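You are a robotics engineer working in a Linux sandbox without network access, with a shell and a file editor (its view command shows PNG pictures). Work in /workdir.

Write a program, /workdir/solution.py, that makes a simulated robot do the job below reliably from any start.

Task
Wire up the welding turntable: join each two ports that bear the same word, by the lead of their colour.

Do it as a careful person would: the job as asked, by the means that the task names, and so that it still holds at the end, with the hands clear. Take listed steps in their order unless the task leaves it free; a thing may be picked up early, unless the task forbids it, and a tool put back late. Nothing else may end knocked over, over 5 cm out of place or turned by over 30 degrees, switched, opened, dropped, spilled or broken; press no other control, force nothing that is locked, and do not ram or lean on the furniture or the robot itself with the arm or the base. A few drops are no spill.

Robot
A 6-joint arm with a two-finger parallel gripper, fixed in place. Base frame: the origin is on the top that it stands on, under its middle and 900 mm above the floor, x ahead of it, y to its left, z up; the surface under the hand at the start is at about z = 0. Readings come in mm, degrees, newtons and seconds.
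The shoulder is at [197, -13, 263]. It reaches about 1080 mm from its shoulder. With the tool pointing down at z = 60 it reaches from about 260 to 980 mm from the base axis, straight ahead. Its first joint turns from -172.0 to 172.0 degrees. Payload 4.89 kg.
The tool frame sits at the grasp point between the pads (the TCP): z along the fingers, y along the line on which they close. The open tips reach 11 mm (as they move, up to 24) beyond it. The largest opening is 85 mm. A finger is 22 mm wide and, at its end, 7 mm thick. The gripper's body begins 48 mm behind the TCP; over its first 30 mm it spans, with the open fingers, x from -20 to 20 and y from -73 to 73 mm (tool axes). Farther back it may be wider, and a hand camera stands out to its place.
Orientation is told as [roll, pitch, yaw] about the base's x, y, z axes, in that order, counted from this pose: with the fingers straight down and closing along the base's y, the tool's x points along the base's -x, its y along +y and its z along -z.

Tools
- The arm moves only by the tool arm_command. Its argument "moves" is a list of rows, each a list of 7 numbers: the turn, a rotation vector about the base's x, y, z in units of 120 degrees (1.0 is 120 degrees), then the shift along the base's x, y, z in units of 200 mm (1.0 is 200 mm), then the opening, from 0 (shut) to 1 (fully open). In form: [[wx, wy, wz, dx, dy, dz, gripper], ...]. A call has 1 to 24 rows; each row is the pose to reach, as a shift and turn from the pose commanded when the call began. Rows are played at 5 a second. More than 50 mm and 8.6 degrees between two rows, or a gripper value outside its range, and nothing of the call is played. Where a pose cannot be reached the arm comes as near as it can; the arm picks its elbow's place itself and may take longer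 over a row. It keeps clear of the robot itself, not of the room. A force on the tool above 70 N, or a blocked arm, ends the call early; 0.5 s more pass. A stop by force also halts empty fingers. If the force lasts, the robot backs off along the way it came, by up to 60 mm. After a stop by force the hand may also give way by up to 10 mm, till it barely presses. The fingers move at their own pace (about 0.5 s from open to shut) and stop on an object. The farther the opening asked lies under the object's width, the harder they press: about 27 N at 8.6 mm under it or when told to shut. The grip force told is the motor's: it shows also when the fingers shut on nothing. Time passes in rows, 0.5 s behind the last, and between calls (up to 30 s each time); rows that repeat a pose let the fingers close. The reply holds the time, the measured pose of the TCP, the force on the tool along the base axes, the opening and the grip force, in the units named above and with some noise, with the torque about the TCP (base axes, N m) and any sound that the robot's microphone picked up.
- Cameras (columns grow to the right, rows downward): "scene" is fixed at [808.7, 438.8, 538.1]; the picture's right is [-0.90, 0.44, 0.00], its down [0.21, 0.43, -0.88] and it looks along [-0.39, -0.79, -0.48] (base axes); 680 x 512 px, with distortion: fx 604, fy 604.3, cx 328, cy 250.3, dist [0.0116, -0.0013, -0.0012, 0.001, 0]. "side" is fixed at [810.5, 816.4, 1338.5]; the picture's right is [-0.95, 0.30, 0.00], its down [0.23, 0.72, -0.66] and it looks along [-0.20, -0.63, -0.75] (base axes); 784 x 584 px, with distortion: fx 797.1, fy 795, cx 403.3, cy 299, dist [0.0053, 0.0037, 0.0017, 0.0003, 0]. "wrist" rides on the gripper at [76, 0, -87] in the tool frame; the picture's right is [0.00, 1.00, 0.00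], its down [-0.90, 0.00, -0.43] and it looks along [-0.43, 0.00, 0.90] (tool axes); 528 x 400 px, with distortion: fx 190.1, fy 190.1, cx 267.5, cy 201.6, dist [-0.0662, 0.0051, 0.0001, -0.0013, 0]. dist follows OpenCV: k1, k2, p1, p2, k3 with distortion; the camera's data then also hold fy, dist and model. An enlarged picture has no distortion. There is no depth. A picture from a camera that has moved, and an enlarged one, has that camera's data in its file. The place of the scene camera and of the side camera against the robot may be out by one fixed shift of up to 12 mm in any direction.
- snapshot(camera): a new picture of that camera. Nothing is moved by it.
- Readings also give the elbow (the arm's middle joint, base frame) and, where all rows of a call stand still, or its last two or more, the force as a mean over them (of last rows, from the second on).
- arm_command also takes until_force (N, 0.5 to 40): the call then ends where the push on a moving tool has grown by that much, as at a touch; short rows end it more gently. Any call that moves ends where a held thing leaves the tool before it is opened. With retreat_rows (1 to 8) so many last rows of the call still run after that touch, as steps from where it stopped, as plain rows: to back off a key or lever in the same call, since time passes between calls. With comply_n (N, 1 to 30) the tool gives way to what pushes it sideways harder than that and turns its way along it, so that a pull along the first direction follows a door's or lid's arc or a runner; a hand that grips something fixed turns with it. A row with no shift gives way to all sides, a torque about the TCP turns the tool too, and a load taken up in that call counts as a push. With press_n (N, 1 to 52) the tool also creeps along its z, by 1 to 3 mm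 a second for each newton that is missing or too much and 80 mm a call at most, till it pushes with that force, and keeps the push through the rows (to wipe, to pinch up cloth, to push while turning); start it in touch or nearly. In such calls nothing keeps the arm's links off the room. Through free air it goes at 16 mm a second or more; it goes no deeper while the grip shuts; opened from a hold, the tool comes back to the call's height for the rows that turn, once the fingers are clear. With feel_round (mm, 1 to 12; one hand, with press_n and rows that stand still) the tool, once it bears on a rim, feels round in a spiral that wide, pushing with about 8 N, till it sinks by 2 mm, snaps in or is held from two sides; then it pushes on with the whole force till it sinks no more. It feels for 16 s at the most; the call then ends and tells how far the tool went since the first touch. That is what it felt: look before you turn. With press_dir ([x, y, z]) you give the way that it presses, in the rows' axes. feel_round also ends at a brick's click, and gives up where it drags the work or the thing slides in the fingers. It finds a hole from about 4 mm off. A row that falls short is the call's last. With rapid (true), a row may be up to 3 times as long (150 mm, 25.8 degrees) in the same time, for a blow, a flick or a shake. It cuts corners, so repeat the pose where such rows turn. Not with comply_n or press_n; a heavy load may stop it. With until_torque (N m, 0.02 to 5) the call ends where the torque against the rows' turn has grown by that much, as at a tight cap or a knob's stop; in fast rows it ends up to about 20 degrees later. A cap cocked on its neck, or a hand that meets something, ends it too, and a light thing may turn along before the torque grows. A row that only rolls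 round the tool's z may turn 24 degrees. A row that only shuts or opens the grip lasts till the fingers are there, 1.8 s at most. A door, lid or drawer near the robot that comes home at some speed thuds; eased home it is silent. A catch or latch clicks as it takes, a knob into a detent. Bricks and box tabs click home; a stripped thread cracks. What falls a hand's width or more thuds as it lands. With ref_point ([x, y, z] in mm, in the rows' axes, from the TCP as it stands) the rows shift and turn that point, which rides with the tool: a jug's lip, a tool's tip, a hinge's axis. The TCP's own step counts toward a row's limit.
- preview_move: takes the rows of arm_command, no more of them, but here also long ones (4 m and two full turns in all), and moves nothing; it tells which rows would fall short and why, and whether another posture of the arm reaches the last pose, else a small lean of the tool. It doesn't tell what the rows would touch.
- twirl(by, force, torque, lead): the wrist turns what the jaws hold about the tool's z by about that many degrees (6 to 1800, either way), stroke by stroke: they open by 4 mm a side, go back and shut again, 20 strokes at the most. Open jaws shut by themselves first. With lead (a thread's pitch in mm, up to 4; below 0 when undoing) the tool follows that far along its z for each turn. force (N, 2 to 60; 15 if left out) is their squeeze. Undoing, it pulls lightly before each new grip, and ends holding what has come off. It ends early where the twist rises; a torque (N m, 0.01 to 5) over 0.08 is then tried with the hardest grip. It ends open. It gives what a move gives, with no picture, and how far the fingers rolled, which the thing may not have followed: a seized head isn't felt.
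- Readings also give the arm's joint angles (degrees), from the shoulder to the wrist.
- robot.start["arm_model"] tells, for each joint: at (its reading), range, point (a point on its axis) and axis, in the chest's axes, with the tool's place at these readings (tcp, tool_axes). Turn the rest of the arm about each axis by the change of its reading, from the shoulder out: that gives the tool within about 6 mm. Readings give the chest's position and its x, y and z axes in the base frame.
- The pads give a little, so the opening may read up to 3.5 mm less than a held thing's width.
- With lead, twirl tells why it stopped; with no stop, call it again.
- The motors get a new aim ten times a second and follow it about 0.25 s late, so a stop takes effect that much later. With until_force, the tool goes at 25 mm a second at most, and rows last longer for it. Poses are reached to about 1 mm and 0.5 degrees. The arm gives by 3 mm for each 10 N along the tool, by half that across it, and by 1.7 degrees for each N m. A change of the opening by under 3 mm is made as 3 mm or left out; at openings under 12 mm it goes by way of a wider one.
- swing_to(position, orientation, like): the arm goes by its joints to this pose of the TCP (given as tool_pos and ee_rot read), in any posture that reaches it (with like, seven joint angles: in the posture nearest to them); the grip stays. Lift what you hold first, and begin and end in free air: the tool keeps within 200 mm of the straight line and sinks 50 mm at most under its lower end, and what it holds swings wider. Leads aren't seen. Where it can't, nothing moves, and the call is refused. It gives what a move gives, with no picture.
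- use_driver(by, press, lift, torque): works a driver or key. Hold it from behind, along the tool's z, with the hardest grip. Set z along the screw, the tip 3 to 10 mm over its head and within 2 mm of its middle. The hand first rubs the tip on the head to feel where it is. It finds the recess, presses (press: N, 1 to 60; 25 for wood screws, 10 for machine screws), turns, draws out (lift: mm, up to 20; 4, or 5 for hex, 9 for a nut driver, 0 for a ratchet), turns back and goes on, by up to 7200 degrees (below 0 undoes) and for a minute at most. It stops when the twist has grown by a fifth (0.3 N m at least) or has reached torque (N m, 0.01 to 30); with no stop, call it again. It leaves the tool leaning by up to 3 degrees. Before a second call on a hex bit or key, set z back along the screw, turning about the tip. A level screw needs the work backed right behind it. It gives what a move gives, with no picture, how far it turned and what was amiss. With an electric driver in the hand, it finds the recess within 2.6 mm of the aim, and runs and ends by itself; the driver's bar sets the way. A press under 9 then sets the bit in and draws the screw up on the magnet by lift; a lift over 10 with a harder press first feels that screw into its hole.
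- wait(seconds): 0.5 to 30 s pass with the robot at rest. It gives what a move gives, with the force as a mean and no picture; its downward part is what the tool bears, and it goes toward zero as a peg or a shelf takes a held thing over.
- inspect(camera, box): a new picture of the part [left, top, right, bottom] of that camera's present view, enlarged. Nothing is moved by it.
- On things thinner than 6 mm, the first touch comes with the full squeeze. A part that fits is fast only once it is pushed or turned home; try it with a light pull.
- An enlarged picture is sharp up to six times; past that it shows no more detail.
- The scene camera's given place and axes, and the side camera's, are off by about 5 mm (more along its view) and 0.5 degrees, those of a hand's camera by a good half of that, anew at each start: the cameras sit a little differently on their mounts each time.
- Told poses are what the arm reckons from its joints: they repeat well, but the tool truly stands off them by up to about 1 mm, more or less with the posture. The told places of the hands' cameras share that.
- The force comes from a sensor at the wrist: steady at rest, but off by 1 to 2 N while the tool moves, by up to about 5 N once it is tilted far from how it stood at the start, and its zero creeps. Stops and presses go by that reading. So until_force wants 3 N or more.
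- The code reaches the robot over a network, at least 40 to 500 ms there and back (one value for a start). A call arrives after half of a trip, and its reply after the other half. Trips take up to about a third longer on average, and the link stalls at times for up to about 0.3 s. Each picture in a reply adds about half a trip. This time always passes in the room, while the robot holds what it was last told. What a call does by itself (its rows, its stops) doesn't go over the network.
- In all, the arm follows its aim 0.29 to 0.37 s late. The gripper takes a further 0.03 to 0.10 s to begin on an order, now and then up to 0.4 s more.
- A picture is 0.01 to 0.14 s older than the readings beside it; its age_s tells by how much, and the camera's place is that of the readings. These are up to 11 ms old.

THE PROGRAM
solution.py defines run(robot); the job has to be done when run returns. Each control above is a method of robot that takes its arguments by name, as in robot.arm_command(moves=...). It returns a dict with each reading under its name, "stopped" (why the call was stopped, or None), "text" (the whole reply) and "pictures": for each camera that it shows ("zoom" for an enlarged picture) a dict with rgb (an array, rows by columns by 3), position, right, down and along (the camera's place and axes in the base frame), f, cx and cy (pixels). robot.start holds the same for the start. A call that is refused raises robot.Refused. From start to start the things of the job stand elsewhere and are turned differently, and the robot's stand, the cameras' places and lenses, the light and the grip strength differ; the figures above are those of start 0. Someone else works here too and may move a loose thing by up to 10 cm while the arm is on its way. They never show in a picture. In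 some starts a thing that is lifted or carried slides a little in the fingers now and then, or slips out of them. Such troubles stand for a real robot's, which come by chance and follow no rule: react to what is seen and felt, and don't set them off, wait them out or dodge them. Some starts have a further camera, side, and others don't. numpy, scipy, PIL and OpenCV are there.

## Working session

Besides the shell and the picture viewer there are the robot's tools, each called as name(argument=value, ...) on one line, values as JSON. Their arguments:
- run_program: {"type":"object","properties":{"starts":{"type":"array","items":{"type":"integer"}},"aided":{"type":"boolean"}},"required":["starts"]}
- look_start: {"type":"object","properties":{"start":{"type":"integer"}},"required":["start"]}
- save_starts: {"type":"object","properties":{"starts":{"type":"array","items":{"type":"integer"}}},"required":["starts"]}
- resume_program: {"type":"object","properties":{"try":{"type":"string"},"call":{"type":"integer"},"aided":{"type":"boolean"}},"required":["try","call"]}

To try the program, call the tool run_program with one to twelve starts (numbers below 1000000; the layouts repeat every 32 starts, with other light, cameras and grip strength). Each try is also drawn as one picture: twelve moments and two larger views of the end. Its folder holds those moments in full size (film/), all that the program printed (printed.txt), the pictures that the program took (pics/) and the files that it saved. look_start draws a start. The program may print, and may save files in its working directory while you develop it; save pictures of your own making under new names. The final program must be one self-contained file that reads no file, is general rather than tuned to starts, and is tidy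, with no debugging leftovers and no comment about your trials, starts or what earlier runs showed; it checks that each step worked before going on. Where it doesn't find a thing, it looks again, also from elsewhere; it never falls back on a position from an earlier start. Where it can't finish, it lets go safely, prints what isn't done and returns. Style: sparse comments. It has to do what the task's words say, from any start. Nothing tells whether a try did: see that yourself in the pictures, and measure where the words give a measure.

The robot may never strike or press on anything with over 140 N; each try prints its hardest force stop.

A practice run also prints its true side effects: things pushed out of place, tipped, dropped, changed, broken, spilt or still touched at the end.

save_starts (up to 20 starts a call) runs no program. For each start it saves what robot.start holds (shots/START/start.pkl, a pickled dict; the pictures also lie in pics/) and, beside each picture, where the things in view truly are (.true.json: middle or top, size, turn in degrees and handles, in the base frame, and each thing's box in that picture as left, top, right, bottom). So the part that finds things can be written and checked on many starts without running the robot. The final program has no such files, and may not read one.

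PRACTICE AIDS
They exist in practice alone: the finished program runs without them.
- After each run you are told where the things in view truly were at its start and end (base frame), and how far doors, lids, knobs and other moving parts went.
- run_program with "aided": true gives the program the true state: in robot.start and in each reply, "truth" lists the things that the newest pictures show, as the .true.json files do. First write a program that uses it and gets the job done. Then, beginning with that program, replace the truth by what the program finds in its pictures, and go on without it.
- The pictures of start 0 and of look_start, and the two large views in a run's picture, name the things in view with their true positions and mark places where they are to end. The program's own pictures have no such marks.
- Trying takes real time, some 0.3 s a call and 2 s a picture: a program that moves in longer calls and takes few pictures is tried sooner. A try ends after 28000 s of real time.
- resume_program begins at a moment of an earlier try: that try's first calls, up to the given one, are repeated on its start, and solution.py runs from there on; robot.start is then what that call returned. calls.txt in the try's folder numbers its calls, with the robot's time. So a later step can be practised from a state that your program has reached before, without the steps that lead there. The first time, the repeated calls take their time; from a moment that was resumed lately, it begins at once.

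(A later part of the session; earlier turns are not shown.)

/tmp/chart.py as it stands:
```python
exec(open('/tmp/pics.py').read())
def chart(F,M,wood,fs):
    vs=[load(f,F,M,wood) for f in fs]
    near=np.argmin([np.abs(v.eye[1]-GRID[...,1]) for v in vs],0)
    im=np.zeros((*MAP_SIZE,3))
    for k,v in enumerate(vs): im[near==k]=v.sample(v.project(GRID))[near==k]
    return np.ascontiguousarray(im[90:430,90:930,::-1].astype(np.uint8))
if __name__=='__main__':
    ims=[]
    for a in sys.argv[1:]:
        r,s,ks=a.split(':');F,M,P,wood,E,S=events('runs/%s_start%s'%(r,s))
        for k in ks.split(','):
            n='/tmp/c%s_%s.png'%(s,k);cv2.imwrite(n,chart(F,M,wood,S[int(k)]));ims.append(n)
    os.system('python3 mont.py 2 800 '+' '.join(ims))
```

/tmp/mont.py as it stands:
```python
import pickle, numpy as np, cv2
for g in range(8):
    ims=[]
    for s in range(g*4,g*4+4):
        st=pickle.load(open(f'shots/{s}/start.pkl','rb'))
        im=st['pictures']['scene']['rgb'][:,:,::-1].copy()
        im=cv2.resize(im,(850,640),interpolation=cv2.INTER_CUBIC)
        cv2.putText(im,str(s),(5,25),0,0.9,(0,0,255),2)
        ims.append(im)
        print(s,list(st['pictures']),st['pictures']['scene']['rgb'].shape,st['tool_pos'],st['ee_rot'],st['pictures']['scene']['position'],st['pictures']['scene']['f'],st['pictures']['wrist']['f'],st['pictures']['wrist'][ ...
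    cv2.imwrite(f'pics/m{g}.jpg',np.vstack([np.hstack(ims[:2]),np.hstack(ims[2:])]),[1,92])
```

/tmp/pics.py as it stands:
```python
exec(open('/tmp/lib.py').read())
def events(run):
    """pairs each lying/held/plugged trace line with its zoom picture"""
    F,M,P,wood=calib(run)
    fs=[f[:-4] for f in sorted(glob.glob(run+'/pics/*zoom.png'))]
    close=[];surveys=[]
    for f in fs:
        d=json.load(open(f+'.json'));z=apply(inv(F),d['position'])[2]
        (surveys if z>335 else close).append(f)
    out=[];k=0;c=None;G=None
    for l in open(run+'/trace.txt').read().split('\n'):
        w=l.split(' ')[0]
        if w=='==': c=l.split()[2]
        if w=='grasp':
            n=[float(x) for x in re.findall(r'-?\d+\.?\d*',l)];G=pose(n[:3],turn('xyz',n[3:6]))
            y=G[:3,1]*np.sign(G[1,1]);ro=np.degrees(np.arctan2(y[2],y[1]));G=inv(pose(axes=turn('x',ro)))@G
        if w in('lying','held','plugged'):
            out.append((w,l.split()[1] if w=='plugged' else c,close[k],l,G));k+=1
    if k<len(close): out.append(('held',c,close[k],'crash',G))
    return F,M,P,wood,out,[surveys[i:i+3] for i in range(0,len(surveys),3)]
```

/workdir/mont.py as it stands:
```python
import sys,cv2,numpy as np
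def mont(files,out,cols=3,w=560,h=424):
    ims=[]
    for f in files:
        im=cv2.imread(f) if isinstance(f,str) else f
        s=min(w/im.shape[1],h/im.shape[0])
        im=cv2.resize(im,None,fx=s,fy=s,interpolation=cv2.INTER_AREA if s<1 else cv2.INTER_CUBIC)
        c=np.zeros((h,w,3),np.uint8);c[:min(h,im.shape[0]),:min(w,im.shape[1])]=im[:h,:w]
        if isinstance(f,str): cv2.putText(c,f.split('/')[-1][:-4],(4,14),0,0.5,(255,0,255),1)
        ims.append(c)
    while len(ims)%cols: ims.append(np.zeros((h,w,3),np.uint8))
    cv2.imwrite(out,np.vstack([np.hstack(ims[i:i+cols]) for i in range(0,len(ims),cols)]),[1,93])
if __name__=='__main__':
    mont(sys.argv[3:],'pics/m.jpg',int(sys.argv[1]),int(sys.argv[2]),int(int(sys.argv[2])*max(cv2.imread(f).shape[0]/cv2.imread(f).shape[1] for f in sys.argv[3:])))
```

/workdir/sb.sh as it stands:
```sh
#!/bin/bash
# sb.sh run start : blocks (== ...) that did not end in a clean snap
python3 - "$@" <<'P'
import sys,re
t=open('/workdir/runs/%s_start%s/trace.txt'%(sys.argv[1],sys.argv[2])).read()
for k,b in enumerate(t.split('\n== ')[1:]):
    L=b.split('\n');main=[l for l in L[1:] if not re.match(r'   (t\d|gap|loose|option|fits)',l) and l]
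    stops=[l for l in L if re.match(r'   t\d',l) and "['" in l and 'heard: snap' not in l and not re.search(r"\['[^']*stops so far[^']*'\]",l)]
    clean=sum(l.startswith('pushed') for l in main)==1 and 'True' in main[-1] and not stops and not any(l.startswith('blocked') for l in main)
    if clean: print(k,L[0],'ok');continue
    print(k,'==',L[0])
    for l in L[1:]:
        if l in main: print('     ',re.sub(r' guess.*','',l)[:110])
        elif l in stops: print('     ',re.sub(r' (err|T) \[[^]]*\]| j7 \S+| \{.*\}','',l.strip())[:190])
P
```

run_program(starts=[6,12,14,16,20,21,23,26,29,30,31,27])

```text
start 6: the program ran to its end; ended at 605 s after 278 calls; force stops 0; side effects: none; picture: runs/014_start6/film.png
truly, at the start (base frame, mm): red lead middle [454.0, -127.0, 3.0]; red plug middle [573.0, -260.0, 7.0], turned -138.0 degrees; red plug middle [335.0, 6.0, 7.0], turned -138.0 degrees; yellow lead middle [472.0, -220.0, 3.0]; yellow plug middle [614.0, -345.0, 7.0], turned -131.0 degrees; yellow plug middle [330.0, -95.0, 7.0], turned -131.0 degrees; blue lead middle [591.0, -85.0, 3.0]; blue plug middle [716.0, -227.0, 7.0], turned -139.0 degrees; blue plug middle [466.0, 56.0, 7.0], turned -139.0 degrees; green lead middle [595.0, -248.0, 3.0]; green plug middle [709.0, -399.0, 7.0], turned -143.0 degrees; green plug middle [481.0, -97.0, 7.0], turned -143.0 degrees; fresh filter middle [836.0, -436.0, 43.0], turned 135.0 degrees
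truly, at the end (base frame, mm): red lead middle [623.0, -297.0, 29.0]; red plug middle [629.0, -426.0, 40.0], turned 136.0 degrees; red plug middle [516.0, -313.0, 40.0], turned -45.0 degrees; yellow lead middle [599.0, -265.0, 27.0]; yellow plug middle [560.0, -371.0, 40.0], turned 143.0 degrees; yellow plug middle [475.0, -286.0, 40.0], turned -44.0 degrees; blue lead middle [450.0, -110.0, 30.0]; blue plug middle [407.0, -218.0, 40.0], turned 135.0 degrees; blue plug middle [349.0, -160.0, 40.0], turned -45.0 degrees; green lead middle [430.0, -120.0, 25.0]; green plug middle [441.0, -252.0, 40.0], turned 135.0 degrees; green plug middle [292.0, -103.0, 40.0], turned -45.0 degrees; fresh filter middle [836.0, -436.0, 43.0], turned 135.0 degrees; brass wing nut middle [799.0, -611.0, 91.0], turned 135.0 degrees; intake cowl middle [857.0, -670.0, 162.0], turned 135.0 degrees; extractor housing middle [857.0, -670.0, 96.0], turned 135.0 degrees
truly, parts that move: right workbench drawer slides from 0 (shut) to 415 (open) mm: 0 at the start, 0 to 0 on the way, 0 at the end; vice jaw slides from 0 (shut) to 80 (open) mm: 0 at the start, 0 to 0 on the way, 0 at the end; vice screw bar turns from 0 (shut) to 200 (open) degrees: -0 at the start, -0 to -0 on the way, -0 at the end; left workbench drawer slides from 0 (shut) to 415 (open) mm: 0 at the start, 0 to 0 on the way, 0 at the end
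setbacks {} presses 0 gaps -1.0 0.25

start 12: the program ran to its end; ended at 602 s after 295 calls; force stops 0; side effects: none; picture: runs/014_start12/film.png
truly, at the start (base frame, mm): red lead middle [559.0, 318.0, 3.0]; red plug middle [733.0, 361.0, 7.0], turned -79.0 degrees; red plug middle [383.0, 287.0, 7.0], turned -88.0 degrees; yellow lead middle [479.0, 186.0, 3.0]; yellow plug middle [668.0, 176.0, 7.0], turned -93.0 degrees; yellow plug middle [290.0, 197.0, 7.0], turned -93.0 degrees; blue lead middle [402.0, 334.0, 3.0]; blue plug middle [591.0, 338.0, 7.0], turned -87.0 degrees; blue plug middle [213.0, 335.0, 7.0], turned -91.0 degrees; green lead middle [368.0, 249.0, 3.0]; green plug middle [558.0, 251.0, 7.0], turned -89.0 degrees; green plug middle [180.0, 247.0, 7.0], turned -89.0 degrees; fresh filter middle [850.0, 283.0, 43.0], turned 180.0 degrees
truly, at the end (base frame, mm): red lead middle [610.0, 235.0, 31.0]; red plug middle [696.0, 144.0, 40.0], turned -179.0 degrees; red plug middle [536.0, 144.0, 40.0], turned 0.0 degrees; yellow lead middle [506.0, 212.0, 33.0]; yellow plug middle [609.0, 134.0, 40.0], turned -179.0 degrees; yellow plug middle [488.0, 134.0, 40.0], turned 1.0 degrees; blue lead middle [346.0, 240.0, 26.0]; blue plug middle [392.0, 134.0, 40.0], turned -180.0 degrees; blue plug middle [310.0, 134.0, 40.0], turned 0.0 degrees; green lead middle [340.0, 223.0, 27.0]; green plug middle [440.0, 134.0, 40.0], turned -180.0 degrees; green plug middle [230.0, 134.0, 40.0], turned 0.0 degrees; fresh filter middle [850.0, 283.0, 43.0], turned 180.0 degrees; brass wing nut middle [947.0, 133.0, 91.0], turned -180.0 degrees; intake cowl middle [1030.0, 133.0, 162.0], turned 180.0 degrees; extractor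 housing middle [1030.0, 133.0, 96.0], turned 180.0 degrees
truly, parts that move: right workbench drawer slides from 0 (shut) to 415 (open) mm: 0 at the start, 0 to 0 on the way, 0 at the end; vice jaw slides from 0 (shut) to 80 (open) mm: 0 at the start, 0 to 0 on the way, 0 at the end; vice screw bar turns from 0 (shut) to 200 (open) degrees: -0 at the start, -0 to -0 on the way, -0 at the end; left workbench drawer slides from 0 (shut) to 415 (open) mm: 0 at the start, 0 to 0 on the way, 0 at the end
setbacks {('yellow', 0): 1} presses 0 gaps -1.5 1.0

start 14: the program ran to its end; ended at 828 s after 378 calls; force stops 0; side effects: none; picture: runs/014_start14/film.png
truly, at the start (base frame, mm): red lead middle [480.0, 311.0, 3.0]; red plug middle [658.0, 310.0, 7.0], turned -90.0 degrees; red plug middle [301.0, 311.0, 7.0], turned -90.0 degrees; yellow lead middle [445.0, 180.0, 3.0]; yellow plug middle [633.0, 163.0, 7.0], turned -95.0 degrees; yellow plug middle [257.0, 198.0, 7.0], turned -95.0 degrees; blue lead middle [493.0, 358.0, 3.0]; blue plug middle [682.0, 358.0, 7.0], turned -90.0 degrees; blue plug middle [304.0, 357.0, 7.0], turned -90.0 degrees; green lead middle [590.0, 241.0, 3.0]; green plug middle [779.0, 236.0, 7.0], turned -91.0 degrees; green plug middle [402.0, 245.0, 7.0], turned -91.0 degrees; vice jaw middle [80.0, 390.0, 70.0], slid to 0.0 (shut 0.0, open 80.0); vice screw bar middle [80.0, 465.0, 46.0], turned to -0.0 degrees (shut 0.0, open 200.0)
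truly, at the end (base frame, mm): red lead middle [661.0, 235.0, 24.0]; red plug middle [746.0, 144.0, 40.0], turned -179.0 degrees; red plug middle [586.0, 146.0, 39.0], turned 7.0 degrees; yellow lead middle [592.0, 238.0, 27.0]; yellow plug middle [659.0, 134.0, 40.0], turned -180.0 degrees; yellow plug middle [538.0, 134.0, 40.0], turned 0.0 degrees; blue lead middle [396.0, 241.0, 30.0]; blue plug middle [442.0, 134.0, 40.0], turned 179.0 degrees; blue plug middle [360.0, 134.0, 40.0], turned 0.0 degrees; green lead middle [373.0, 221.0, 30.0]; green plug middle [490.0, 134.0, 40.0], turned -179.0 degrees; green plug middle [280.0, 134.0, 40.0], turned -1.0 degrees; vice jaw middle [80.0, 390.0, 70.0], slid to 0.0 (shut 0.0, open 80.0); vice screw bar middle [80.0, 465.0, 46.0], turned to -0.0 degrees (shut 0.0, open 200.0); right workbench drawer middle [321.0, 205.0, -122.0], slid to 0.0 (shut 0.0, open 415.0)
truly, parts that move: vice jaw slides from 0 (shut) to 80 (open) mm: 0 at the start, 0 to 0 on the way, 0 at the end; vice screw bar turns from 0 (shut) to 200 (open) degrees: -0 at the start, -0 to -0 on the way, -0 at the end; right workbench drawer slides from 0 (shut) to 415 (open) mm: 0 at the start, 0 to 0 on the way, 0 at the end; left workbench drawer slides from 0 (shut) to 415 (open) mm: 0 at the start, 0 to 0 on the way, 0 at the end
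setbacks {('yellow', 0): 3, ('yellow', 1): 3} presses 0 gaps -1.25 0.5

start 16: the program ran to its end; ended at 1290 s after 578 calls; force stops 0; side effects: none; picture: runs/014_start16/film.png
truly, at the start (base frame, mm): red lead middle [533.0, 276.0, 5.0]; red plug middle [711.0, 291.0, 7.0], turned -89.0 degrees; red plug middle [360.0, 236.0, 8.0], turned -76.0 degrees; yellow lead middle [557.0, 221.0, 3.0]; yellow plug middle [746.0, 221.0, 7.0], turned -90.0 degrees; yellow plug middle [368.0, 221.0, 7.0], turned -88.0 degrees; blue lead middle [462.0, 354.0, 3.0]; blue plug middle [651.0, 338.0, 7.0], turned -95.0 degrees; blue plug middle [274.0, 370.0, 7.0], turned -95.0 degrees; green lead middle [391.0, 281.0, 3.0]; green plug middle [575.0, 241.0, 7.0], turned -102.0 degrees; green plug middle [206.0, 320.0, 7.0], turned -102.0 degrees; vice screw bar middle [30.0, 465.0, 46.0], turned to -0.0 degrees (shut 0.0, open 200.0); vice jaw middle [30.0, 390.0, 70.0], slid to 0.0 (shut 0.0, open 80.0)
truly, at the end (base frame, mm): red lead middle [590.0, 227.0, 41.0]; red plug middle [695.0, 147.0, 40.0], turned -177.0 degrees; red plug middle [536.0, 144.0, 40.0], turned 0.0 degrees; yellow lead middle [517.0, 228.0, 40.0]; yellow plug middle [609.0, 134.0, 40.0], turned -180.0 degrees; yellow plug middle [488.0, 134.0, 40.0], turned 2.0 degrees; blue lead middle [346.0, 240.0, 28.0]; blue plug middle [392.0, 134.0, 40.0], turned -180.0 degrees; blue plug middle [310.0, 134.0, 40.0], turned 1.0 degrees; green lead middle [329.0, 225.0, 27.0]; green plug middle [440.0, 134.0, 40.0], turned -180.0 degrees; green plug middle [230.0, 134.0, 40.0], turned 1.0 degrees; fresh filter middle [850.0, 283.0, 43.0], turned 180.0 degrees; brass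 wing nut middle [947.0, 133.0, 91.0], turned 180.0 degrees; intake cowl middle [1030.0, 133.0, 162.0], turned 180.0 degrees; extractor housing middle [1030.0, 133.0, 96.0], turned 180.0 degrees
truly, parts that move: vice screw bar turns from 0 (shut) to 200 (open) degrees: -0 at the start, -0 to -0 on the way, -0 at the end; vice jaw slides from 0 (shut) to 80 (open) mm: 0 at the start, 0 to 0 on the way, 0 at the end; right workbench drawer slides from 0 (shut) to 415 (open) mm: 0 at the start, 0 to 0 on the way, 0 at the end; left workbench drawer slides from 0 (shut) to 415 (open) mm: 0 at the start, 0 to 0 on the way, 0 at the end
setbacks {('red', 1): 1, ('yellow', 1): 9, ('green', 0): 6} presses 1 gaps -1.25 1.25

start 20: the program ran to its end; ended at 772 s after 333 calls; force stops 0; side effects: none; picture: runs/014_start20/film.png
truly, at the start (base frame, mm): red lead middle [584.0, -156.0, 3.0]; red plug middle [708.0, -286.0, 7.0], turned -136.0 degrees; red plug middle [460.0, -27.0, 7.0], turned -136.0 degrees; yellow lead middle [541.0, -295.0, 3.0]; yellow plug middle [684.0, -419.0, 7.0], turned -131.0 degrees; yellow plug middle [399.0, -171.0, 7.0], turned -131.0 degrees; blue lead middle [635.0, -131.0, 3.0]; blue plug middle [765.0, -267.0, 7.0], turned -136.0 degrees; blue plug middle [504.0, 6.0, 7.0], turned -136.0 degrees; green lead middle [460.0, -145.0, 3.0]; green plug middle [600.0, -272.0, 7.0], turned -132.0 degrees; green plug middle [320.0, -18.0, 7.0], turned -132.0 degrees; hammer middle [198.0, -368.0, 16.0], turned -45.0 degrees
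truly, at the end (base frame, mm): red lead middle [633.0, -301.0, 31.0]; red plug middle [630.0, -425.0, 40.0], turned 136.0 degrees; red plug middle [516.0, -312.0, 40.0], turned -45.0 degrees; yellow lead middle [543.0, -244.0, 33.0]; yellow plug middle [561.0, -371.0, 40.0], turned 136.0 degrees; yellow plug middle [475.0, -285.0, 40.0], turned -44.0 degrees; blue lead middle [450.0, -110.0, 26.0]; blue plug middle [407.0, -218.0, 40.0], turned 135.0 degrees; blue plug middle [349.0, -160.0, 40.0], turned -45.0 degrees; green lead middle [433.0, -116.0, 27.0]; green plug middle [441.0, -252.0, 40.0], turned 135.0 degrees; green plug middle [293.0, -103.0, 40.0], turned -45.0 degrees; fresh filter middle [837.0, -436.0, 43.0], turned 135.0 degrees; brass wing nut middle [799.0, -611.0, 91.0], turned 135.0 degrees; intake cowl middle [858.0, -669.0, 162.0], turned 135.0 degrees; extractor housing middle [858.0, -669.0, 96.0], turned 135.0 degrees
truly, parts that move: right workbench drawer slides from 0 (shut) to 415 (open) mm: 0 at the start, 0 to 0 on the way, 0 at the end; left workbench drawer slides from 0 (shut) to 415 (open) mm: 0 at the start, 0 to 0 on the way, 0 at the end; vice jaw slides from 0 (shut) to 80 (open) mm: 0 at the start, 0 to 0 on the way, 0 at the end; vice screw bar turns from 0 (shut) to 200 (open) degrees: -0 at the start, -0 to -0 on the way, -0 at the end
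setbacks {('yellow', 1): 3} presses 0 gaps -1.0 -0.5

start 21: the program ran to its end; ended at 573 s after 273 calls; force stops 0; side effects: none; picture: runs/014_start21/film.png
truly, at the start (base frame, mm): red lead middle [425.0, 303.0, 3.0]; red plug middle [604.0, 303.0, 7.0], turned -90.0 degrees; red plug middle [247.0, 303.0, 7.0], turned -90.0 degrees; yellow lead middle [500.0, 203.0, 3.0]; yellow plug middle [688.0, 195.0, 7.0], turned -93.0 degrees; yellow plug middle [311.0, 212.0, 7.0], turned -93.0 degrees; blue lead middle [530.0, 360.0, 3.0]; blue plug middle [719.0, 367.0, 7.0], turned -88.0 degrees; blue plug middle [341.0, 352.0, 7.0], turned -88.0 degrees; green lead middle [365.0, 246.0, 3.0]; green plug middle [554.0, 261.0, 7.0], turned -85.0 degrees; green plug middle [177.0, 231.0, 7.0], turned -85.0 degrees; vice jaw middle [30.0, 390.0, 70.0], slid to 0.0 (shut 0.0, open 80.0); vice screw bar middle [30.0, 465.0, 46.0], turned to -0.0 degrees (shut 0.0, open 200.0)
truly, at the end (base frame, mm): red lead middle [611.0, 235.0, 31.0]; red plug middle [696.0, 144.0, 40.0], turned -179.0 degrees; red plug middle [536.0, 144.0, 40.0], turned 0.0 degrees; yellow lead middle [506.0, 212.0, 34.0]; yellow plug middle [609.0, 134.0, 40.0], turned -179.0 degrees; yellow plug middle [488.0, 134.0, 40.0], turned 1.0 degrees; blue lead middle [346.0, 240.0, 27.0]; blue plug middle [392.0, 134.0, 40.0], turned -180.0 degrees; blue plug middle [310.0, 134.0, 40.0], turned 0.0 degrees; green lead middle [340.0, 224.0, 28.0]; green plug middle [440.0, 134.0, 40.0], turned 180.0 degrees; green plug middle [230.0, 134.0, 40.0], turned 0.0 degrees; fresh filter middle [850.0, 283.0, 43.0], turned 180.0 degrees; brass wing nut middle [947.0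, 133.0, 91.0], turned 180.0 degrees; intake cowl middle [1030.0, 133.0, 162.0], turned 180.0 degrees; extractor housing middle [1030.0, 133.0, 96.0], turned 180.0 degrees
truly, parts that move: vice jaw slides from 0 (shut) to 80 (open) mm: 0 at the start, 0 to 0 on the way, 0 at the end; vice screw bar turns from 0 (shut) to 200 (open) degrees: -0 at the start, -0 to -0 on the way, -0 at the end; right workbench drawer slides from 0 (shut) to 415 (open) mm: 0 at the start, 0 to 0 on the way, 0 at the end; left workbench drawer slides from 0 (shut) to 415 (open) mm: 0 at the start, 0 to 0 on the way, 0 at the end
setbacks {} presses 0 gaps -1.25 -0.25

start 23: the program ran to its end; ended at 939 s after 398 calls; force stops 0; side effects: none; picture: runs/014_start23/film.png
truly, at the start (base frame, mm): red lead middle [390.0, 276.0, 3.0]; red plug middle [569.0, 276.0, 7.0], turned -90.0 degrees; red plug middle [211.0, 274.0, 7.0], turned -90.0 degrees; yellow lead middle [514.0, 189.0, 3.0]; yellow plug middle [703.0, 188.0, 7.0], turned -90.0 degrees; yellow plug middle [325.0, 191.0, 7.0], turned -90.0 degrees; blue lead middle [495.0, 353.0, 3.0]; blue plug middle [684.0, 360.0, 7.0], turned -88.0 degrees; blue plug middle [306.0, 345.0, 7.0], turned -88.0 degrees; green lead middle [533.0, 291.0, 3.0]; green plug middle [721.0, 315.0, 7.0], turned -83.0 degrees; green plug middle [346.0, 266.0, 8.0], turned -84.0 degrees; vice screw bar middle [80.0, 465.0, 46.0], turned to -0.0 degrees (shut 0.0, open 200.0); vice jaw middle [80.0, 390.0, 70.0], slid to 0.0 (shut 0.0, open 80.0)
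truly, at the end (base frame, mm): red lead middle [580.0, 315.0, 20.0]; red plug middle [606.0, 437.0, -73.0], turned -130.0 degrees; red plug middle [586.0, 144.0, 40.0], turned 0.0 degrees; yellow lead middle [592.0, 238.0, 26.0]; yellow plug middle [659.0, 134.0, 40.0], turned -180.0 degrees; yellow plug middle [538.0, 134.0, 40.0], turned 0.0 degrees; blue lead middle [396.0, 240.0, 28.0]; blue plug middle [442.0, 134.0, 40.0], turned 180.0 degrees; blue plug middle [360.0, 134.0, 40.0], turned 1.0 degrees; green lead middle [381.0, 225.0, 28.0]; green plug middle [490.0, 134.0, 40.0], turned -180.0 degrees; green plug middle [280.0, 134.0, 40.0], turned 0.0 degrees; fresh filter middle [900.0, 283.0, 43.0], turned 180.0 degrees; intake cowl middle [1080.0, 133.0, 162.0], turned 180.0 degrees; extractor housing middle [1080.0, 133.0, 96.0], turned 180.0 degrees
truly, parts that move: vice screw bar turns from 0 (shut) to 200 (open) degrees: -0 at the start, -0 to -0 on the way, -0 at the end; vice jaw slides from 0 (shut) to 80 (open) mm: 0 at the start, 0 to 0 on the way, 0 at the end; right workbench drawer slides from 0 (shut) to 415 (open) mm: 0 at the start, 0 to 0 on the way, 0 at the end; left workbench drawer slides from 0 (shut) to 415 (open) mm: 0 at the start, 0 to 0 on the way, 0 at the end
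Not done: the left red port has no plug home in it.
setbacks {('red', 0): 10} presses 0 gaps -1.5 None

start 26: the program ran to its end; ended at 629 s after 301 calls; force stops 0; side effects: none; picture: runs/014_start26/film.png
truly, at the start (base frame, mm): red lead middle [533.0, -62.0, 3.0]; red plug middle [657.0, -191.0, 7.0], turned -136.0 degrees; red plug middle [410.0, 68.0, 7.0], turned -137.0 degrees; yellow lead middle [474.0, -241.0, 3.0]; yellow plug middle [615.0, -367.0, 7.0], turned -132.0 degrees; yellow plug middle [333.0, -115.0, 7.0], turned -132.0 degrees; blue lead middle [634.0, -125.0, 3.0]; blue plug middle [762.0, -262.0, 7.0], turned -134.0 degrees; blue plug middle [532.0, 34.0, 7.0], turned -154.0 degrees; green lead middle [555.0, -197.0, 3.0]; green plug middle [688.0, -331.0, 7.0], turned -135.0 degrees; green plug middle [423.0, -62.0, 7.0], turned -135.0 degrees; hammer middle [198.0, -368.0, 16.0], turned -45.0 degrees
truly, at the end (base frame, mm): red lead middle [632.0, -301.0, 28.0]; red plug middle [629.0, -426.0, 40.0], turned 136.0 degrees; red plug middle [516.0, -312.0, 40.0], turned -45.0 degrees; yellow lead middle [585.0, -249.0, 25.0]; yellow plug middle [560.0, -371.0, 40.0], turned 135.0 degrees; yellow plug middle [475.0, -286.0, 40.0], turned -45.0 degrees; blue lead middle [449.0, -110.0, 28.0]; blue plug middle [407.0, -218.0, 40.0], turned 135.0 degrees; blue plug middle [349.0, -160.0, 40.0], turned -44.0 degrees; green lead middle [428.0, -111.0, 28.0]; green plug middle [441.0, -252.0, 40.0], turned 135.0 degrees; green plug middle [292.0, -104.0, 40.0], turned -45.0 degrees; fresh filter middle [836.0, -436.0, 43.0], turned 135.0 degrees; brass wing nut middle [799.0, -611.0, 91.0], turned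 135.0 degrees; intake cowl middle [857.0, -670.0, 162.0], turned 135.0 degrees; extractor housing middle [857.0, -670.0, 96.0], turned 135.0 degrees
truly, parts that move: right workbench drawer slides from 0 (shut) to 415 (open) mm: 0 at the start, 0 to 0 on the way, 0 at the end; vice jaw slides from 0 (shut) to 80 (open) mm: 0 at the start, 0 to 0 on the way, 0 at the end; vice screw bar turns from 0 (shut) to 200 (open) degrees: -0 at the start, -0 to -0 on the way, -0 at the end; left workbench drawer slides from 0 (shut) to 415 (open) mm: 0 at the start, 0 to 0 on the way, 0 at the end
setbacks {('yellow', 0): 1} presses 0 gaps -1.25 -0.25

start 29: the program ran to its end; ended at 636 s after 318 calls; force stops 0; side effects: none; picture: runs/014_start29/film.png
truly, at the start (base frame, mm): red lead middle [544.0, 298.0, 3.0]; red plug middle [723.0, 299.0, 7.0], turned -90.0 degrees; red plug middle [365.0, 296.0, 7.0], turned -90.0 degrees; yellow lead middle [389.0, 170.0, 3.0]; yellow plug middle [578.0, 168.0, 7.0], turned -91.0 degrees; yellow plug middle [200.0, 173.0, 7.0], turned -91.0 degrees; blue lead middle [478.0, 351.0, 3.0]; blue plug middle [667.0, 349.0, 7.0], turned -90.0 degrees; blue plug middle [289.0, 352.0, 7.0], turned -90.0 degrees; green lead middle [449.0, 262.0, 3.0]; green plug middle [637.0, 274.0, 7.0], turned -86.0 degrees; green plug middle [260.0, 250.0, 7.0], turned -86.0 degrees; vice jaw middle [80.0, 390.0, 70.0], slid to 0.0 (shut 0.0, open 80.0); vice screw bar middle [80.0, 465.0, 46.0], turned to -0.0 degrees (shut 0.0, open 200.0)
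truly, at the end (base frame, mm): red lead middle [660.0, 234.0, 28.0]; red plug middle [746.0, 144.0, 40.0], turned 180.0 degrees; red plug middle [586.0, 144.0, 40.0], turned 0.0 degrees; yellow lead middle [592.0, 237.0, 23.0]; yellow plug middle [659.0, 134.0, 40.0], turned 180.0 degrees; yellow plug middle [538.0, 134.0, 40.0], turned 0.0 degrees; blue lead middle [396.0, 240.0, 28.0]; blue plug middle [442.0, 134.0, 40.0], turned 179.0 degrees; blue plug middle [360.0, 134.0, 40.0], turned 1.0 degrees; green lead middle [381.0, 225.0, 28.0]; green plug middle [490.0, 134.0, 40.0], turned -180.0 degrees; green plug middle [280.0, 134.0, 40.0], turned 0.0 degrees; fresh filter middle [900.0, 283.0, 43.0], turned 180.0 degrees; brass wing nut middle [997.0, 133.0, 91.0], turned 180.0 degrees; intake cowl middle [1080.0, 133.0, 162.0], turned 180.0 degrees; extractor housing middle [1080.0, 133.0, 96.0], turned 180.0 degrees
truly, parts that move: vice jaw slides from 0 (shut) to 80 (open) mm: 0 at the start, 0 to 0 on the way, 0 at the end; vice screw bar turns from 0 (shut) to 200 (open) degrees: -0 at the start, -0 to -0 on the way, -0 at the end; right workbench drawer slides from 0 (shut) to 415 (open) mm: 0 at the start, 0 to 0 on the way, 0 at the end; left workbench drawer slides from 0 (shut) to 415 (open) mm: 0 at the start, 0 to 0 on the way, 0 at the end
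setbacks {('yellow', 0): 1, ('yellow', 1): 1} presses 0 gaps -1.25 0.25

start 30: the program ran to its end; ended at 768 s after 319 calls; force stops 0; side effects: none; picture: runs/014_start30/film.png
truly, at the start (base frame, mm): red lead middle [347.0, 271.0, 5.0]; red plug middle [520.0, 317.0, 7.0], turned -77.0 degrees; red plug middle [172.0, 232.0, 7.0], turned -82.0 degrees; yellow lead middle [359.0, 167.0, 3.0]; yellow plug middle [548.0, 175.0, 7.0], turned -88.0 degrees; yellow plug middle [170.0, 159.0, 7.0], turned -88.0 degrees; blue lead middle [498.0, 335.0, 3.0]; blue plug middle [687.0, 319.0, 7.0], turned -94.0 degrees; blue plug middle [310.0, 348.0, 7.0], turned -94.0 degrees; green lead middle [441.0, 283.0, 3.0]; green plug middle [627.0, 275.0, 7.0], turned -86.0 degrees; green plug middle [254.0, 295.0, 7.0], turned -88.0 degrees; vice jaw middle [30.0, 390.0, 70.0], slid to 0.0 (shut 0.0, open 80.0); vice screw bar middle [30.0, 465.0, 46.0], turned to -0.0 degrees (shut 0.0, open 200.0)
truly, at the end (base frame, mm): red lead middle [610.0, 234.0, 28.0]; red plug middle [696.0, 144.0, 40.0], turned -179.0 degrees; red plug middle [536.0, 144.0, 40.0], turned 1.0 degrees; yellow lead middle [542.0, 238.0, 25.0]; yellow plug middle [609.0, 134.0, 40.0], turned -180.0 degrees; yellow plug middle [488.0, 134.0, 40.0], turned 0.0 degrees; blue lead middle [346.0, 240.0, 28.0]; blue plug middle [392.0, 134.0, 40.0], turned 180.0 degrees; blue plug middle [310.0, 134.0, 40.0], turned 0.0 degrees; green lead middle [331.0, 225.0, 28.0]; green plug middle [440.0, 134.0, 40.0], turned 179.0 degrees; green plug middle [230.0, 134.0, 40.0], turned 1.0 degrees; fresh filter middle [850.0, 283.0, 43.0], turned 180.0 degrees; brass wing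 nut middle [947.0, 133.0, 91.0], turned 180.0 degrees; intake cowl middle [1030.0, 133.0, 162.0], turned 180.0 degrees; extractor housing middle [1030.0, 133.0, 96.0], turned 180.0 degrees
truly, parts that move: vice jaw slides from 0 (shut) to 80 (open) mm: 0 at the start, 0 to 0 on the way, 0 at the end; vice screw bar turns from 0 (shut) to 200 (open) degrees: -0 at the start, -0 to -0 on the way, -0 at the end; right workbench drawer slides from 0 (shut) to 415 (open) mm: 0 at the start, 0 to 0 on the way, 0 at the end; left workbench drawer slides from 0 (shut) to 415 (open) mm: 0 at the start, 0 to 0 on the way, 0 at the end
setbacks {('yellow', 0): 1} presses 0 gaps -1.0 0.5

start 31: the program ran to its end; ended at 544 s after 277 calls; force stops 0; side effects: none; picture: runs/014_start31/film.png
truly, at the start (base frame, mm): red lead middle [565.0, -122.0, 3.0]; red plug middle [694.0, -247.0, 7.0], turned -134.0 degrees; red plug middle [437.0, 2.0, 7.0], turned -134.0 degrees; yellow lead middle [516.0, -253.0, 3.0]; yellow plug middle [647.0, -390.0, 7.0], turned -136.0 degrees; yellow plug middle [386.0, -116.0, 7.0], turned -136.0 degrees; blue lead middle [613.0, -88.0, 3.0]; blue plug middle [745.0, -224.0, 7.0], turned -136.0 degrees; blue plug middle [482.0, 47.0, 7.0], turned -136.0 degrees; green lead middle [466.0, -113.0, 3.0]; green plug middle [583.0, -262.0, 7.0], turned -142.0 degrees; green plug middle [350.0, 36.0, 7.0], turned -142.0 degrees; vice jaw middle [332.0, 219.0, 70.0], slid to 0.0 (shut 0.0, open 80.0); vice screw bar middle [385.0, 272.0, 46.0], turned to -0.0 degrees (shut 0.0, open 200.0)
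truly, at the end (base frame, mm): red lead middle [632.0, -301.0, 31.0]; red plug middle [629.0, -426.0, 40.0], turned 136.0 degrees; red plug middle [516.0, -312.0, 40.0], turned -44.0 degrees; yellow lead middle [542.0, -244.0, 33.0]; yellow plug middle [560.0, -371.0, 40.0], turned 136.0 degrees; yellow plug middle [475.0, -286.0, 40.0], turned -44.0 degrees; blue lead middle [449.0, -110.0, 26.0]; blue plug middle [407.0, -218.0, 40.0], turned 135.0 degrees; blue plug middle [349.0, -160.0, 40.0], turned -45.0 degrees; green lead middle [433.0, -117.0, 27.0]; green plug middle [441.0, -252.0, 40.0], turned 135.0 degrees; green plug middle [292.0, -103.0, 40.0], turned -45.0 degrees; fresh filter middle [836.0, -436.0, 43.0], turned 135.0 degrees; brass wing nut middle [799.0, -611.0, 91.0], turned 135.0 degrees; intake cowl middle [858.0, -670.0, 162.0], turned 135.0 degrees; extractor housing middle [858.0, -670.0, 96.0], turned 135.0 degrees
truly, parts that move: vice jaw slides from 0 (shut) to 80 (open) mm: 0 at the start, 0 to 0 on the way, 0 at the end; vice screw bar turns from 0 (shut) to 200 (open) degrees: -0 at the start, -0 to -0 on the way, -0 at the end; right workbench drawer slides from 0 (shut) to 415 (open) mm: 0 at the start, 0 to 0 on the way, 0 at the end; left workbench drawer slides from 0 (shut) to 415 (open) mm: 0 at the start, 0 to 0 on the way, 0 at the end
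setbacks {} presses 0 gaps -1.25 0.25

start 27: the program ran to its end; ended at 679 s after 331 calls; force stops 0; side effects: none; picture: runs/014_start27/film.png
truly, at the start (base frame, mm): red lead middle [571.0, -299.0, 5.0]; red plug middle [716.0, -402.0, 7.0], turned -128.0 degrees; red plug middle [415.0, -215.0, 12.0], turned -114.0 degrees; yellow lead middle [492.0, -249.0, 3.0]; yellow plug middle [611.0, -395.0, 7.0], turned -140.0 degrees; yellow plug middle [371.0, -104.0, 7.0], turned -137.0 degrees; blue lead middle [542.0, -86.0, 3.0]; blue plug middle [683.0, -212.0, 7.0], turned -132.0 degrees; blue plug middle [401.0, 40.0, 7.0], turned -132.0 degrees; green lead middle [540.0, -168.0, 3.0]; green plug middle [672.0, -303.0, 7.0], turned -136.0 degrees; green plug middle [409.0, -32.0, 7.0], turned -136.0 degrees; hammer middle [198.0, -368.0, 16.0], turned -45.0 degrees; fresh filter middle [837.0, -436.0, 43.0], turned 135.0 degrees
truly, at the end (base frame, mm): red lead middle [642.0, -312.0, 29.0]; red plug middle [631.0, -425.0, 40.0], turned 132.0 degrees; red plug middle [517.0, -312.0, 40.0], turned -43.0 degrees; yellow lead middle [587.0, -249.0, 28.0]; yellow plug middle [561.0, -371.0, 40.0], turned 135.0 degrees; yellow plug middle [475.0, -285.0, 40.0], turned -44.0 degrees; blue lead middle [450.0, -111.0, 24.0]; blue plug middle [407.0, -218.0, 40.0], turned 135.0 degrees; blue plug middle [349.0, -160.0, 40.0], turned -44.0 degrees; green lead middle [429.0, -109.0, 31.0]; green plug middle [441.0, -252.0, 40.0], turned 134.0 degrees; green plug middle [293.0, -103.0, 40.0], turned -45.0 degrees; fresh filter middle [837.0, -436.0, 43.0], turned 135.0 degrees; brass wing nut middle [799.0, -611.0, 91.0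], turned 135.0 degrees; intake cowl middle [858.0, -669.0, 162.0], turned 135.0 degrees; extractor housing middle [858.0, -669.0, 96.0], turned 135.0 degrees
truly, parts that move: right workbench drawer slides from 0 (shut) to 415 (open) mm: 0 at the start, 0 to 0 on the way, 0 at the end; left workbench drawer slides from 0 (shut) to 415 (open) mm: 0 at the start, 0 to 0 on the way, 0 at the end; vice jaw slides from 0 (shut) to 80 (open) mm: 0 at the start, 0 to 0 on the way, 0 at the end; vice screw bar turns from 0 (shut) to 200 (open) degrees: -0 at the start, -0 to -0 on the way, -0 at the end
setbacks {('red', 1): 1, ('yellow', 0): 1, ('green', 0): 1} presses 0 gaps -1.25 1.0
```

```bash
cd /workdir && for s in 23 16 14; do echo "#### $s"; ./sb.sh 014 $s | cut -c1-125 | sed -E "s/\['stopped in row ([0-9]+).*/STOP\1/"; done
```

```text
#### 23
0 take yellow 0 ok
1 take yellow 1 ok
2 take green 1 ok
3 take green 0 ok
4 take blue 1 ok
5 take blue 0 ok
6 take red 1 ok
#### 16
0 take yellow 0 ok
1 == tug yellow 1 [104.2  58.   28.7] [-172.   20.  -59.] 7.9
      t149 [104.2  58.   28.7] az-60 [ 8. 20.] F [ 0.5 -0.5  2.2] w 16.8 STOP3
      blocked 3.2 [-0.03 -0.04 -0.01] [-11.7  -6.5  -0. ]
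2 == tug yellow 1 [111.5  63.1  24.6] [180.    0.  -58.5] 7.1
      t195 [111.5  63.1  24.6] az-59 [0. 0.] F [ 0.6 -0.2  0.1] w 16.8 STOP2
3 == tug yellow 1 [116.8  55.2  24.6] [180.    0.  -55.4] 10.8
      t234 [116.8  55.2  24.6] az-55 [0. 0.] F [-0.1 -0.   2.4] w 16.8 STOP3
      blocked 4.4 [-0.05 -0.04 -0.02] [-10.4  -7.8   0. ]
      t237 [106.1  47.8  24.6] az-55 [0. 0.] F [ 0.4 -0.1  2.6] w 16.8 STOP2
      blocked 3.9 [ 0.02  0.01 -0.01] [-10.4  -7.8   0. ]
4 == tug yellow 1 [109.9  57.8  26.9] [180. -20. -54.] 12.4
      t278 [109.9  57.8  26.9] az-54 [ -0. -20.] F [0.1 0.4 2.3] w 17.2 STOP3
      blocked 3.9 [-0.03 -0.05 -0.01] [-10.4  -7.8   0. ]
      t281 [99.4 50.1 26.9] az-54 [ -0. -20.] F [0.1 0.4 1.9] w 17.2 STOP2
      blocked 3.9 [-0.01 -0.08  0.  ] [-10.4  -7.8   0. ]
5 == tug yellow 1 [110.2  47.6  24.6] [180.    0.  -49.4] 11.2
      t322 [110.2  47.6  24.6] az-49 [0. 0.] F [-0.1 -0.4  2.9] w 17.2 STOP3
      blocked 4.2 [ 0.09 -0.06 -0.01] [-10.4  -9.1   0. ]
      t326 [100.3  39.1  24.6] az-49 [0. 0.] F [0.4 0.6 2.5] w 17.2 STOP2
      blocked 4.4 [-0.04 -0.03  0.  ] [10.4  9.1 -0. ]
6 == tug yellow 1 [105.7  43.2  24.6] [180.    0.  -45.5] 11.6
      t365 [105.7  43.2  24.6] az-45 [0. 0.] F [-0.3  0.3  3.1] w 17.2 STOP3
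      blocked 4.1 [ 0.07 -0.07  0.  ] [-9.1 -9.1  0. ]
      t369 [96.5 34.1 24.6] az-45 [0. 0.] F [0.3 0.1 2.6] w 17.2 STOP2
      blocked 4.2 [ 0.06 -0.02 -0.01] [-9.1 -9.1  0. ]
7 == tug yellow 1 [110.9  32.5  24.6] [180.    0.  -45.1] 14.8
      t409 [110.9  32.5  24.6] az-45 [0. 0.] F [-0.1 -0.4  2.9] w 17.2 STOP3
      blocked 2.3 [ 0.04 -0.01 -0.02] [-9.1 -9.1  0. ]
      t412 [101.7  23.3  24.6] az-45 [0. 0.] F [-0.2  0.8  2.5] w 17.2 STOP2
      blocked 2.4 [-0.05 -0.08 -0.04] [-9.1 -9.1  0. ]
8 == tug yellow 1 [105.9  29.2  24.6] [180.    0.  -43.7] 14.3
      t452 [105.9  29.2  24.6] az-44 [0. 0.] F [ 0.4 -0.6  2.3] w 17.2 STOP3
      blocked 2.4 [ 0.17  0.   -0.01] [-9.1 -9.1  0. ]
      t455 [96.9 19.9 24.6] az-44 [0. 0.] F [0.2 0.  2.6] w 17.2 STOP2
      blocked 2.3 [ 0.08 -0.04 -0.01] [-9.1 -9.1  0. ]
9 take red 0 ok
10 == take red 1
      lying [92.6 67.9  7.8] [ 19.8   0.4 105.4] 0.89
      grasp [-23.1   6.4  17.8] [158.9 -19.7   7.4] 23 True 2.0 13.0
      held [-2.9  0.1 -1.3] [-2.1  2.4 -0.4] 0.87
      put down [90.  -6.4 76.7] [ 0.  0. 75.]
11 take red 1 ok
12 == tug yellow 1 [77.6 59.  24.6] [180.    0.  -42.1] 0.8
      put down [ 90.  126.3  19.6] [  0.   0. 120.]
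13 take yellow 1 ok
14 == take green 0
      lying [ 111.1 -122.7    6.6] [   0.2   -0.2 -102.5] 0.71
      grasp [-23.1   0.1  19.8] [-179.8   21.  -179.9] 29 True 3.7 0
      held [-0.5 -0.3 -1. ] [-0.2  0.4 -0.3] 0.57
      t789 [90.3 18.9 98.6] az0 [ 0. 21.] F [-2.1 -2.9 -1.4] w 14.7 STOP6
      put down [90.  21.6 78. ] [  0.   0. -90.]
      t792 [90.2 44.4 98.6] az90 [ 0. 21.] F [-2.3 -3.2 -2.1] w 14.7 STOP3
      t796 [102.9 -46.5  28.2] az50 [ 0. 22.] F [-2.  -3.2  0.7] w 14.7 STOP2
15 == press red 1 3.5
      pushed red False -0.3
16 take green 1 ok
17 == take green 0
      lying [104.3 -48.7   6.1] [   0.1   -0.5 -115.9] 0.73
      grasp [-7.   0.1 22.8] [-179.9    0.   180. ] 23 False 9.0 0
      held [ 0.4 -0.2 -0.9] [-0.3  0.1 -0.1] 0.66
      put down [105.   26.3  77. ] [  0.   0. -90.]
      t934 [105.2  33.7 100.7] az90 [0. 0.] F [-1.2 -3.8 -2. ] w 14.7 STOP4
18 == tug green 0 [130.8  47.8  24.6] [180.   0.  66.] 1.2
      put down [150.  -25.1  19.4] [   0.    0. -105.]
19 == tug green 0 [166.2  28.1  24.6] [-180.     0.   -99.4] 2.0
      put down [105.  -25.8  19.5] [  0.   0. -90.]
20 == take green 0
      lying [ 89.7 -24.2   6.9] [  -7.9    0.2 -119.3] 0.6
      grasp [-27.   -2.5  17.8] [172.1   0.  180. ] 29 False 6.3 0
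      t1042 [102.9  -0.7  25.4] az61 [-0. -0.] F [-1.8 -0.5  3.4] w 28.8 STOP3
      blocked 2.8 [-0.05 -0.1  -0.01] [-11.7   6.5   0. ]
      t1045 [91.6  5.7 25.4] az61 [-0. -0.] F [ 0.1 -0.3  1.9] w 28.8 STOP2
      blocked 2.5 [ 0.02 -0.08  0.  ] [-11.7   6.5   0. ]
21 == tug green 0 [117.6  39.3  24.6] [180.    0.   57.2] 1.3
      put down [90.  45.1 19.3] [  0.   0. -90.]
22 take green 0 ok
23 take blue 1 ok
24 take blue 0 ok
#### 14
0 take green 1 ok
1 take green 0 ok
2 take red 0 ok
3 take red 1 ok
4 == take yellow 0
      lying [  34.2 -125.6    7.2] [ -0.    0.3 -95.4] 0.9
      grasp [-21.    7.7  21.3] [-160.    0.  180.] 20 False 6.1 0
      t346 [  43.8 -105.7   99.4] az85 [20. -0.] F [-0.2 -0.1  0.6] w 0.0 ['heard: thud', 'stopped in row 3: the held thing l
      put down [  90.  -170.6   77.8] [  0.   0. -90.]
5 == tug yellow 1 [ 65.1 197.7  26.5] [-172.    0.   84.] 1.1
      put down [105.  289.1  19.5] [  0.   0. 105.]
      t392 [120.2 245.4  38.6] az105 [ 8. -0.] F [-2.7 -0.6  1.2] w 7.5 STOP4
6 == take yellow 1
      lying [ 92.3 269.7   7.1] [ 0.3 -0.3 93.4] 0.86
      grasp [-7.  -2.3 19.9] [173.3   0.  180. ] 29 False 5.4 0
      held [ 0.2  0.4 -0.6] [-5.8  0.1  0.2] 0.88
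      put down [150.  285.1  77.4] [ 0.  0. 90.]
7 take blue 1 ok
8 take blue 0 ok
9 == take yellow 0
      lying [ 42.3 -80.8   7.2] [  -0.1    0.2 -117.2] 0.77
      grasp [-27.    4.5  21.4] [-168.1    0.   180. ] 29 False 7.2 0
      t602 [ 58.7 -58.9  28.8] az63 [12. -0.] F [-0.4 -0.   4.1] w 29.3 STOP3
10 == tug yellow 0 [ 61.4 -39.7  26.5] [ 172.    0. -120.] 1.1
      put down [105.  -33.1  19.3] [   0.    0. -105.]
11 take yellow 0 ok
12 == tug yellow 1 [177.5  85.6  24.6] [-180.     0.   -93.6] 1.1
      put down [210.   94.9  19.6] [ 0.  0. 75.]
13 take yellow 1 ok
```

```bash
cd /workdir && sed -i 's/\[90:430,90:930,::-1\]/[90:450,90:930,::-1]/' /tmp/chart.py && python3 /tmp/chart.py 014:23:0,2,4,6,7,8 >/dev/null 2>&1; awk '/^== take red 1/{c++} c>=1' runs/014_start23/trace.txt | grep -vE "^   (gap|fits)" | head -34 | cut -c1-170
```

```text
== take red 1
   t551 [145.8 302.7 175. ] az88 [ 0. -8.] err [-0.4  0.1  0.2] F [ 0.3 -0.   0.1] T [ 0.03  0.03 -0.01] w 28.8 j7 33  
   t555 [145.8 302.7 101.1] az88 [ 0. -8.] err [-0.2  0.5  0.3] F [-0.4  0.4  0.2] T [-0.05 -0.06  0.  ] w 28.3 j7 33 {'until_force': 10} 
lying [146.4 321.1   7.2] [ 0.1 -0.3 89.1] 0.94 guess [146.5 324.    7.4] [ 0.  0. 88.]
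grasp [-21.3   0.   18.8] [179.9  -8.    0. ] 29 True 0.0 0
   t558 [146.1 299.7 101.1] az89 [-0. -8.] err [ 0.4 -0.3  0.5] F [-0.1  0.9 -0.1] T [-0.09  0.    0.  ] w 28.8 j7 32 {'until_force': 10} 
   t562 [146.1 299.7  26.1] az89 [-0. -8.] err [ 0.3 -0.1  0.3] F [-0.1  0.4  0.6] T [-0.05 -0.02  0.02] w 28.3 j7 32 {'until_force': 6} 
   t564 [146.2 299.7  26.2] az89 [-0. -8.] err [ 0.2 -0.1  0.2] F [-0.1  0.3  0.6] T [-0.03 -0.02  0.02] w 14.8 j7 32  
   t568 [146.2 299.7  96.7] az89 [-0. -8.] err [-0.5  0.3  0. ] F [ 0.1  0.5 -0.5] T [-0.05  0.01 -0.01] w 14.8 j7 32 {'until_force': 6} 
held [-0.1 -0.1  0.4] [-1.  -0.4 -0.5] 0.92
   t586 [ 68.6 -68.9  96.5] az-180 [ 0. -8.] err [-0.1  0.2 -0.1] F [0.  0.9 0.3] T [-0.08  0.01  0.03] w 14.8 j7 -80 {'until_force': 6} 
   t589 [ 56.6 -68.9  59.1] az-180 [ 0. -8.] err [-0.   0.4 -0.2] F [0.3 0.2 0.2] T [0.01 0.06 0.04] w 14.8 j7 -82 {'until_force': 10} 
held [0. 0. 0.] [-0.7  0.1  0. ] 0.88
   t592 [ 33.7 -68.9  59.1] az-180 [ 0. -8.] err [0.3 0.5 0. ] F [0.5 0.7 0.3] T [-0.06  0.08  0.03] w 14.8 j7 -84 {'until_force': 10} 
   t594 [ 27.2 -68.8  59.1] az-180 [ 0. -8.] err [ 1.4 -0.  -0.1] F [ 4.3 -0.3 -0.2] T [-0.06 -0.01  0.04] w 14.8 j7 -85  
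   t596 [ 22.1 -68.9  59. ] az-180 [ 0. -8.] err [ 3.6 -0.2  0.3] F [10.8  1.6  0. ] T [-0.1  -0.19  0.03] w 14.8 j7 -85  
   t597 [ 19.2 -68.8  59. ] az-180 [ 0. -8.] err [ 3.1 -0.3  0. ] F [ 8.6  0.6 -0.2] T [-0.01 -0.24  0.01] w 14.8 j7 -86  ['heard: snap']
   t599 [ 17.3 -68.8  58.9] az-180 [ 0. -8.] err [ 3.8 -0.1  0.1] F [11.7 -0.  -0.7] T [-0.07 -0.24 -0.01] w 14.8 j7 -86  
   t600 [ 21.1 -68.8  58.9] az-180 [ 0. -8.] err [ 0.2 -0.1 -0.1] F [ 1.   0.5 -0.7] T [-0.05  0.    0.01] w 14.8 j7 -85  
pushed red True 1.2
   t602 [ 21.1 -68.8  58.9] az-180 [ 0. -8.] err [ 0.2 -0.1 -0.2] F [0.  0.8 0.1] T [-0.09  0.    0.01] w 25.5 j7 -85  
   t604 [ 21.2 -68.9  98.9] az-180 [ 0. -8.] err [-0.   0.   0.3] F [ 0.2  0.2 -0.1] T [-0.02  0.04 -0.02] w 25.5 j7 -85  
   t606 [ 21.2 -68.9 175. ] az-180 [ 0. -8.] err [-0.3  0.2 -0.5] F [-0.2  0.2  0.3] T [-0.01 -0.04  0.  ] w 25.5 j7 -85  
   t608 [ 176.4 -230.1  273.1] az-180 [0. 0.] err [ 0.5  0.3 -0.2] F [ 0.1 -0.   0.3] T [ 0.02  0.04 -0.01] w 25.5 j7 -76  
   t612 [176.4  -0.1 273.1] az-180 [0. 0.] err [ 0.3  0.4 -0. ] F [0.1 0.1 0. ] T [0.03 0.02 0.  ] w 25.5 j7 -70  
   t615 [176.4 189.9 273.1] az-180 [0. 0.] err [-0.4 -0.  -0.1] F [ 0.4 -0.   0.1] T [0.02 0.06 0.01] w 25.5 j7 -60  
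   t621 [251.4 249.9 273.1] az-180 [0. 0.] err [ 0.4  0.1 -0.1] F [0.2 0.3 0.2] T [-0.03  0.    0.01] w 25.5 j7 -46  
   t624 [251.4 109.9 273.1] az-180 [0. 0.] err [-0.5 -0.6 -0.3] F [0.2 0.8 0.3] T [-0.1   0.05  0.01] w 25.5 j7 -57  
   t627 [ 251.4 -110.1  273.1] az-180 [0. 0.] err [-0.2 -0.5 -0.3] F [-0.2  0.3 -0.1] T [-0.01 -0.02  0.01] w 25.5 j7 -67  
   t630 [ 251.4 -310.1  273.1] az-180 [0. 0.] err [-0.5  0.2  0.1] F [-0.6  0.4  0. ] T [-0.04 -0.08  0.01] w 25.5 j7 -72  
   t640 [ 176.4 -230.1  273.1] az-180 [0. 0.] err [-0.   0.6  0.5] F [ 0.5 -0.2  0. ] T [0.07 0.07 0.  ] w 25.5 j7 -76  
   t643 [176.4  -0.1 273.1] az-180 [0. 0.] err [0.1 0.2 0.1] F [-0.1 -0.4  0.5] T [ 0.08 -0.04  0.01] w 25.5 j7 -70  
   t646 [176.4 189.9 273.1] az-180 [0. 0.] err [ 0.1  0.4 -0.2] F [-0.1 -0.3  0. ] T [ 0.07 -0.03  0.01] w 25.5 j7 -60  
   t652 [251.4 249.9 273.1] az-180 [0. 0.] err [ 0.5  0.2 -0.2] F [-0.2  0.  -0.3] T [ 0.01 -0.04 -0.01] w 25.5 j7 -46  
```

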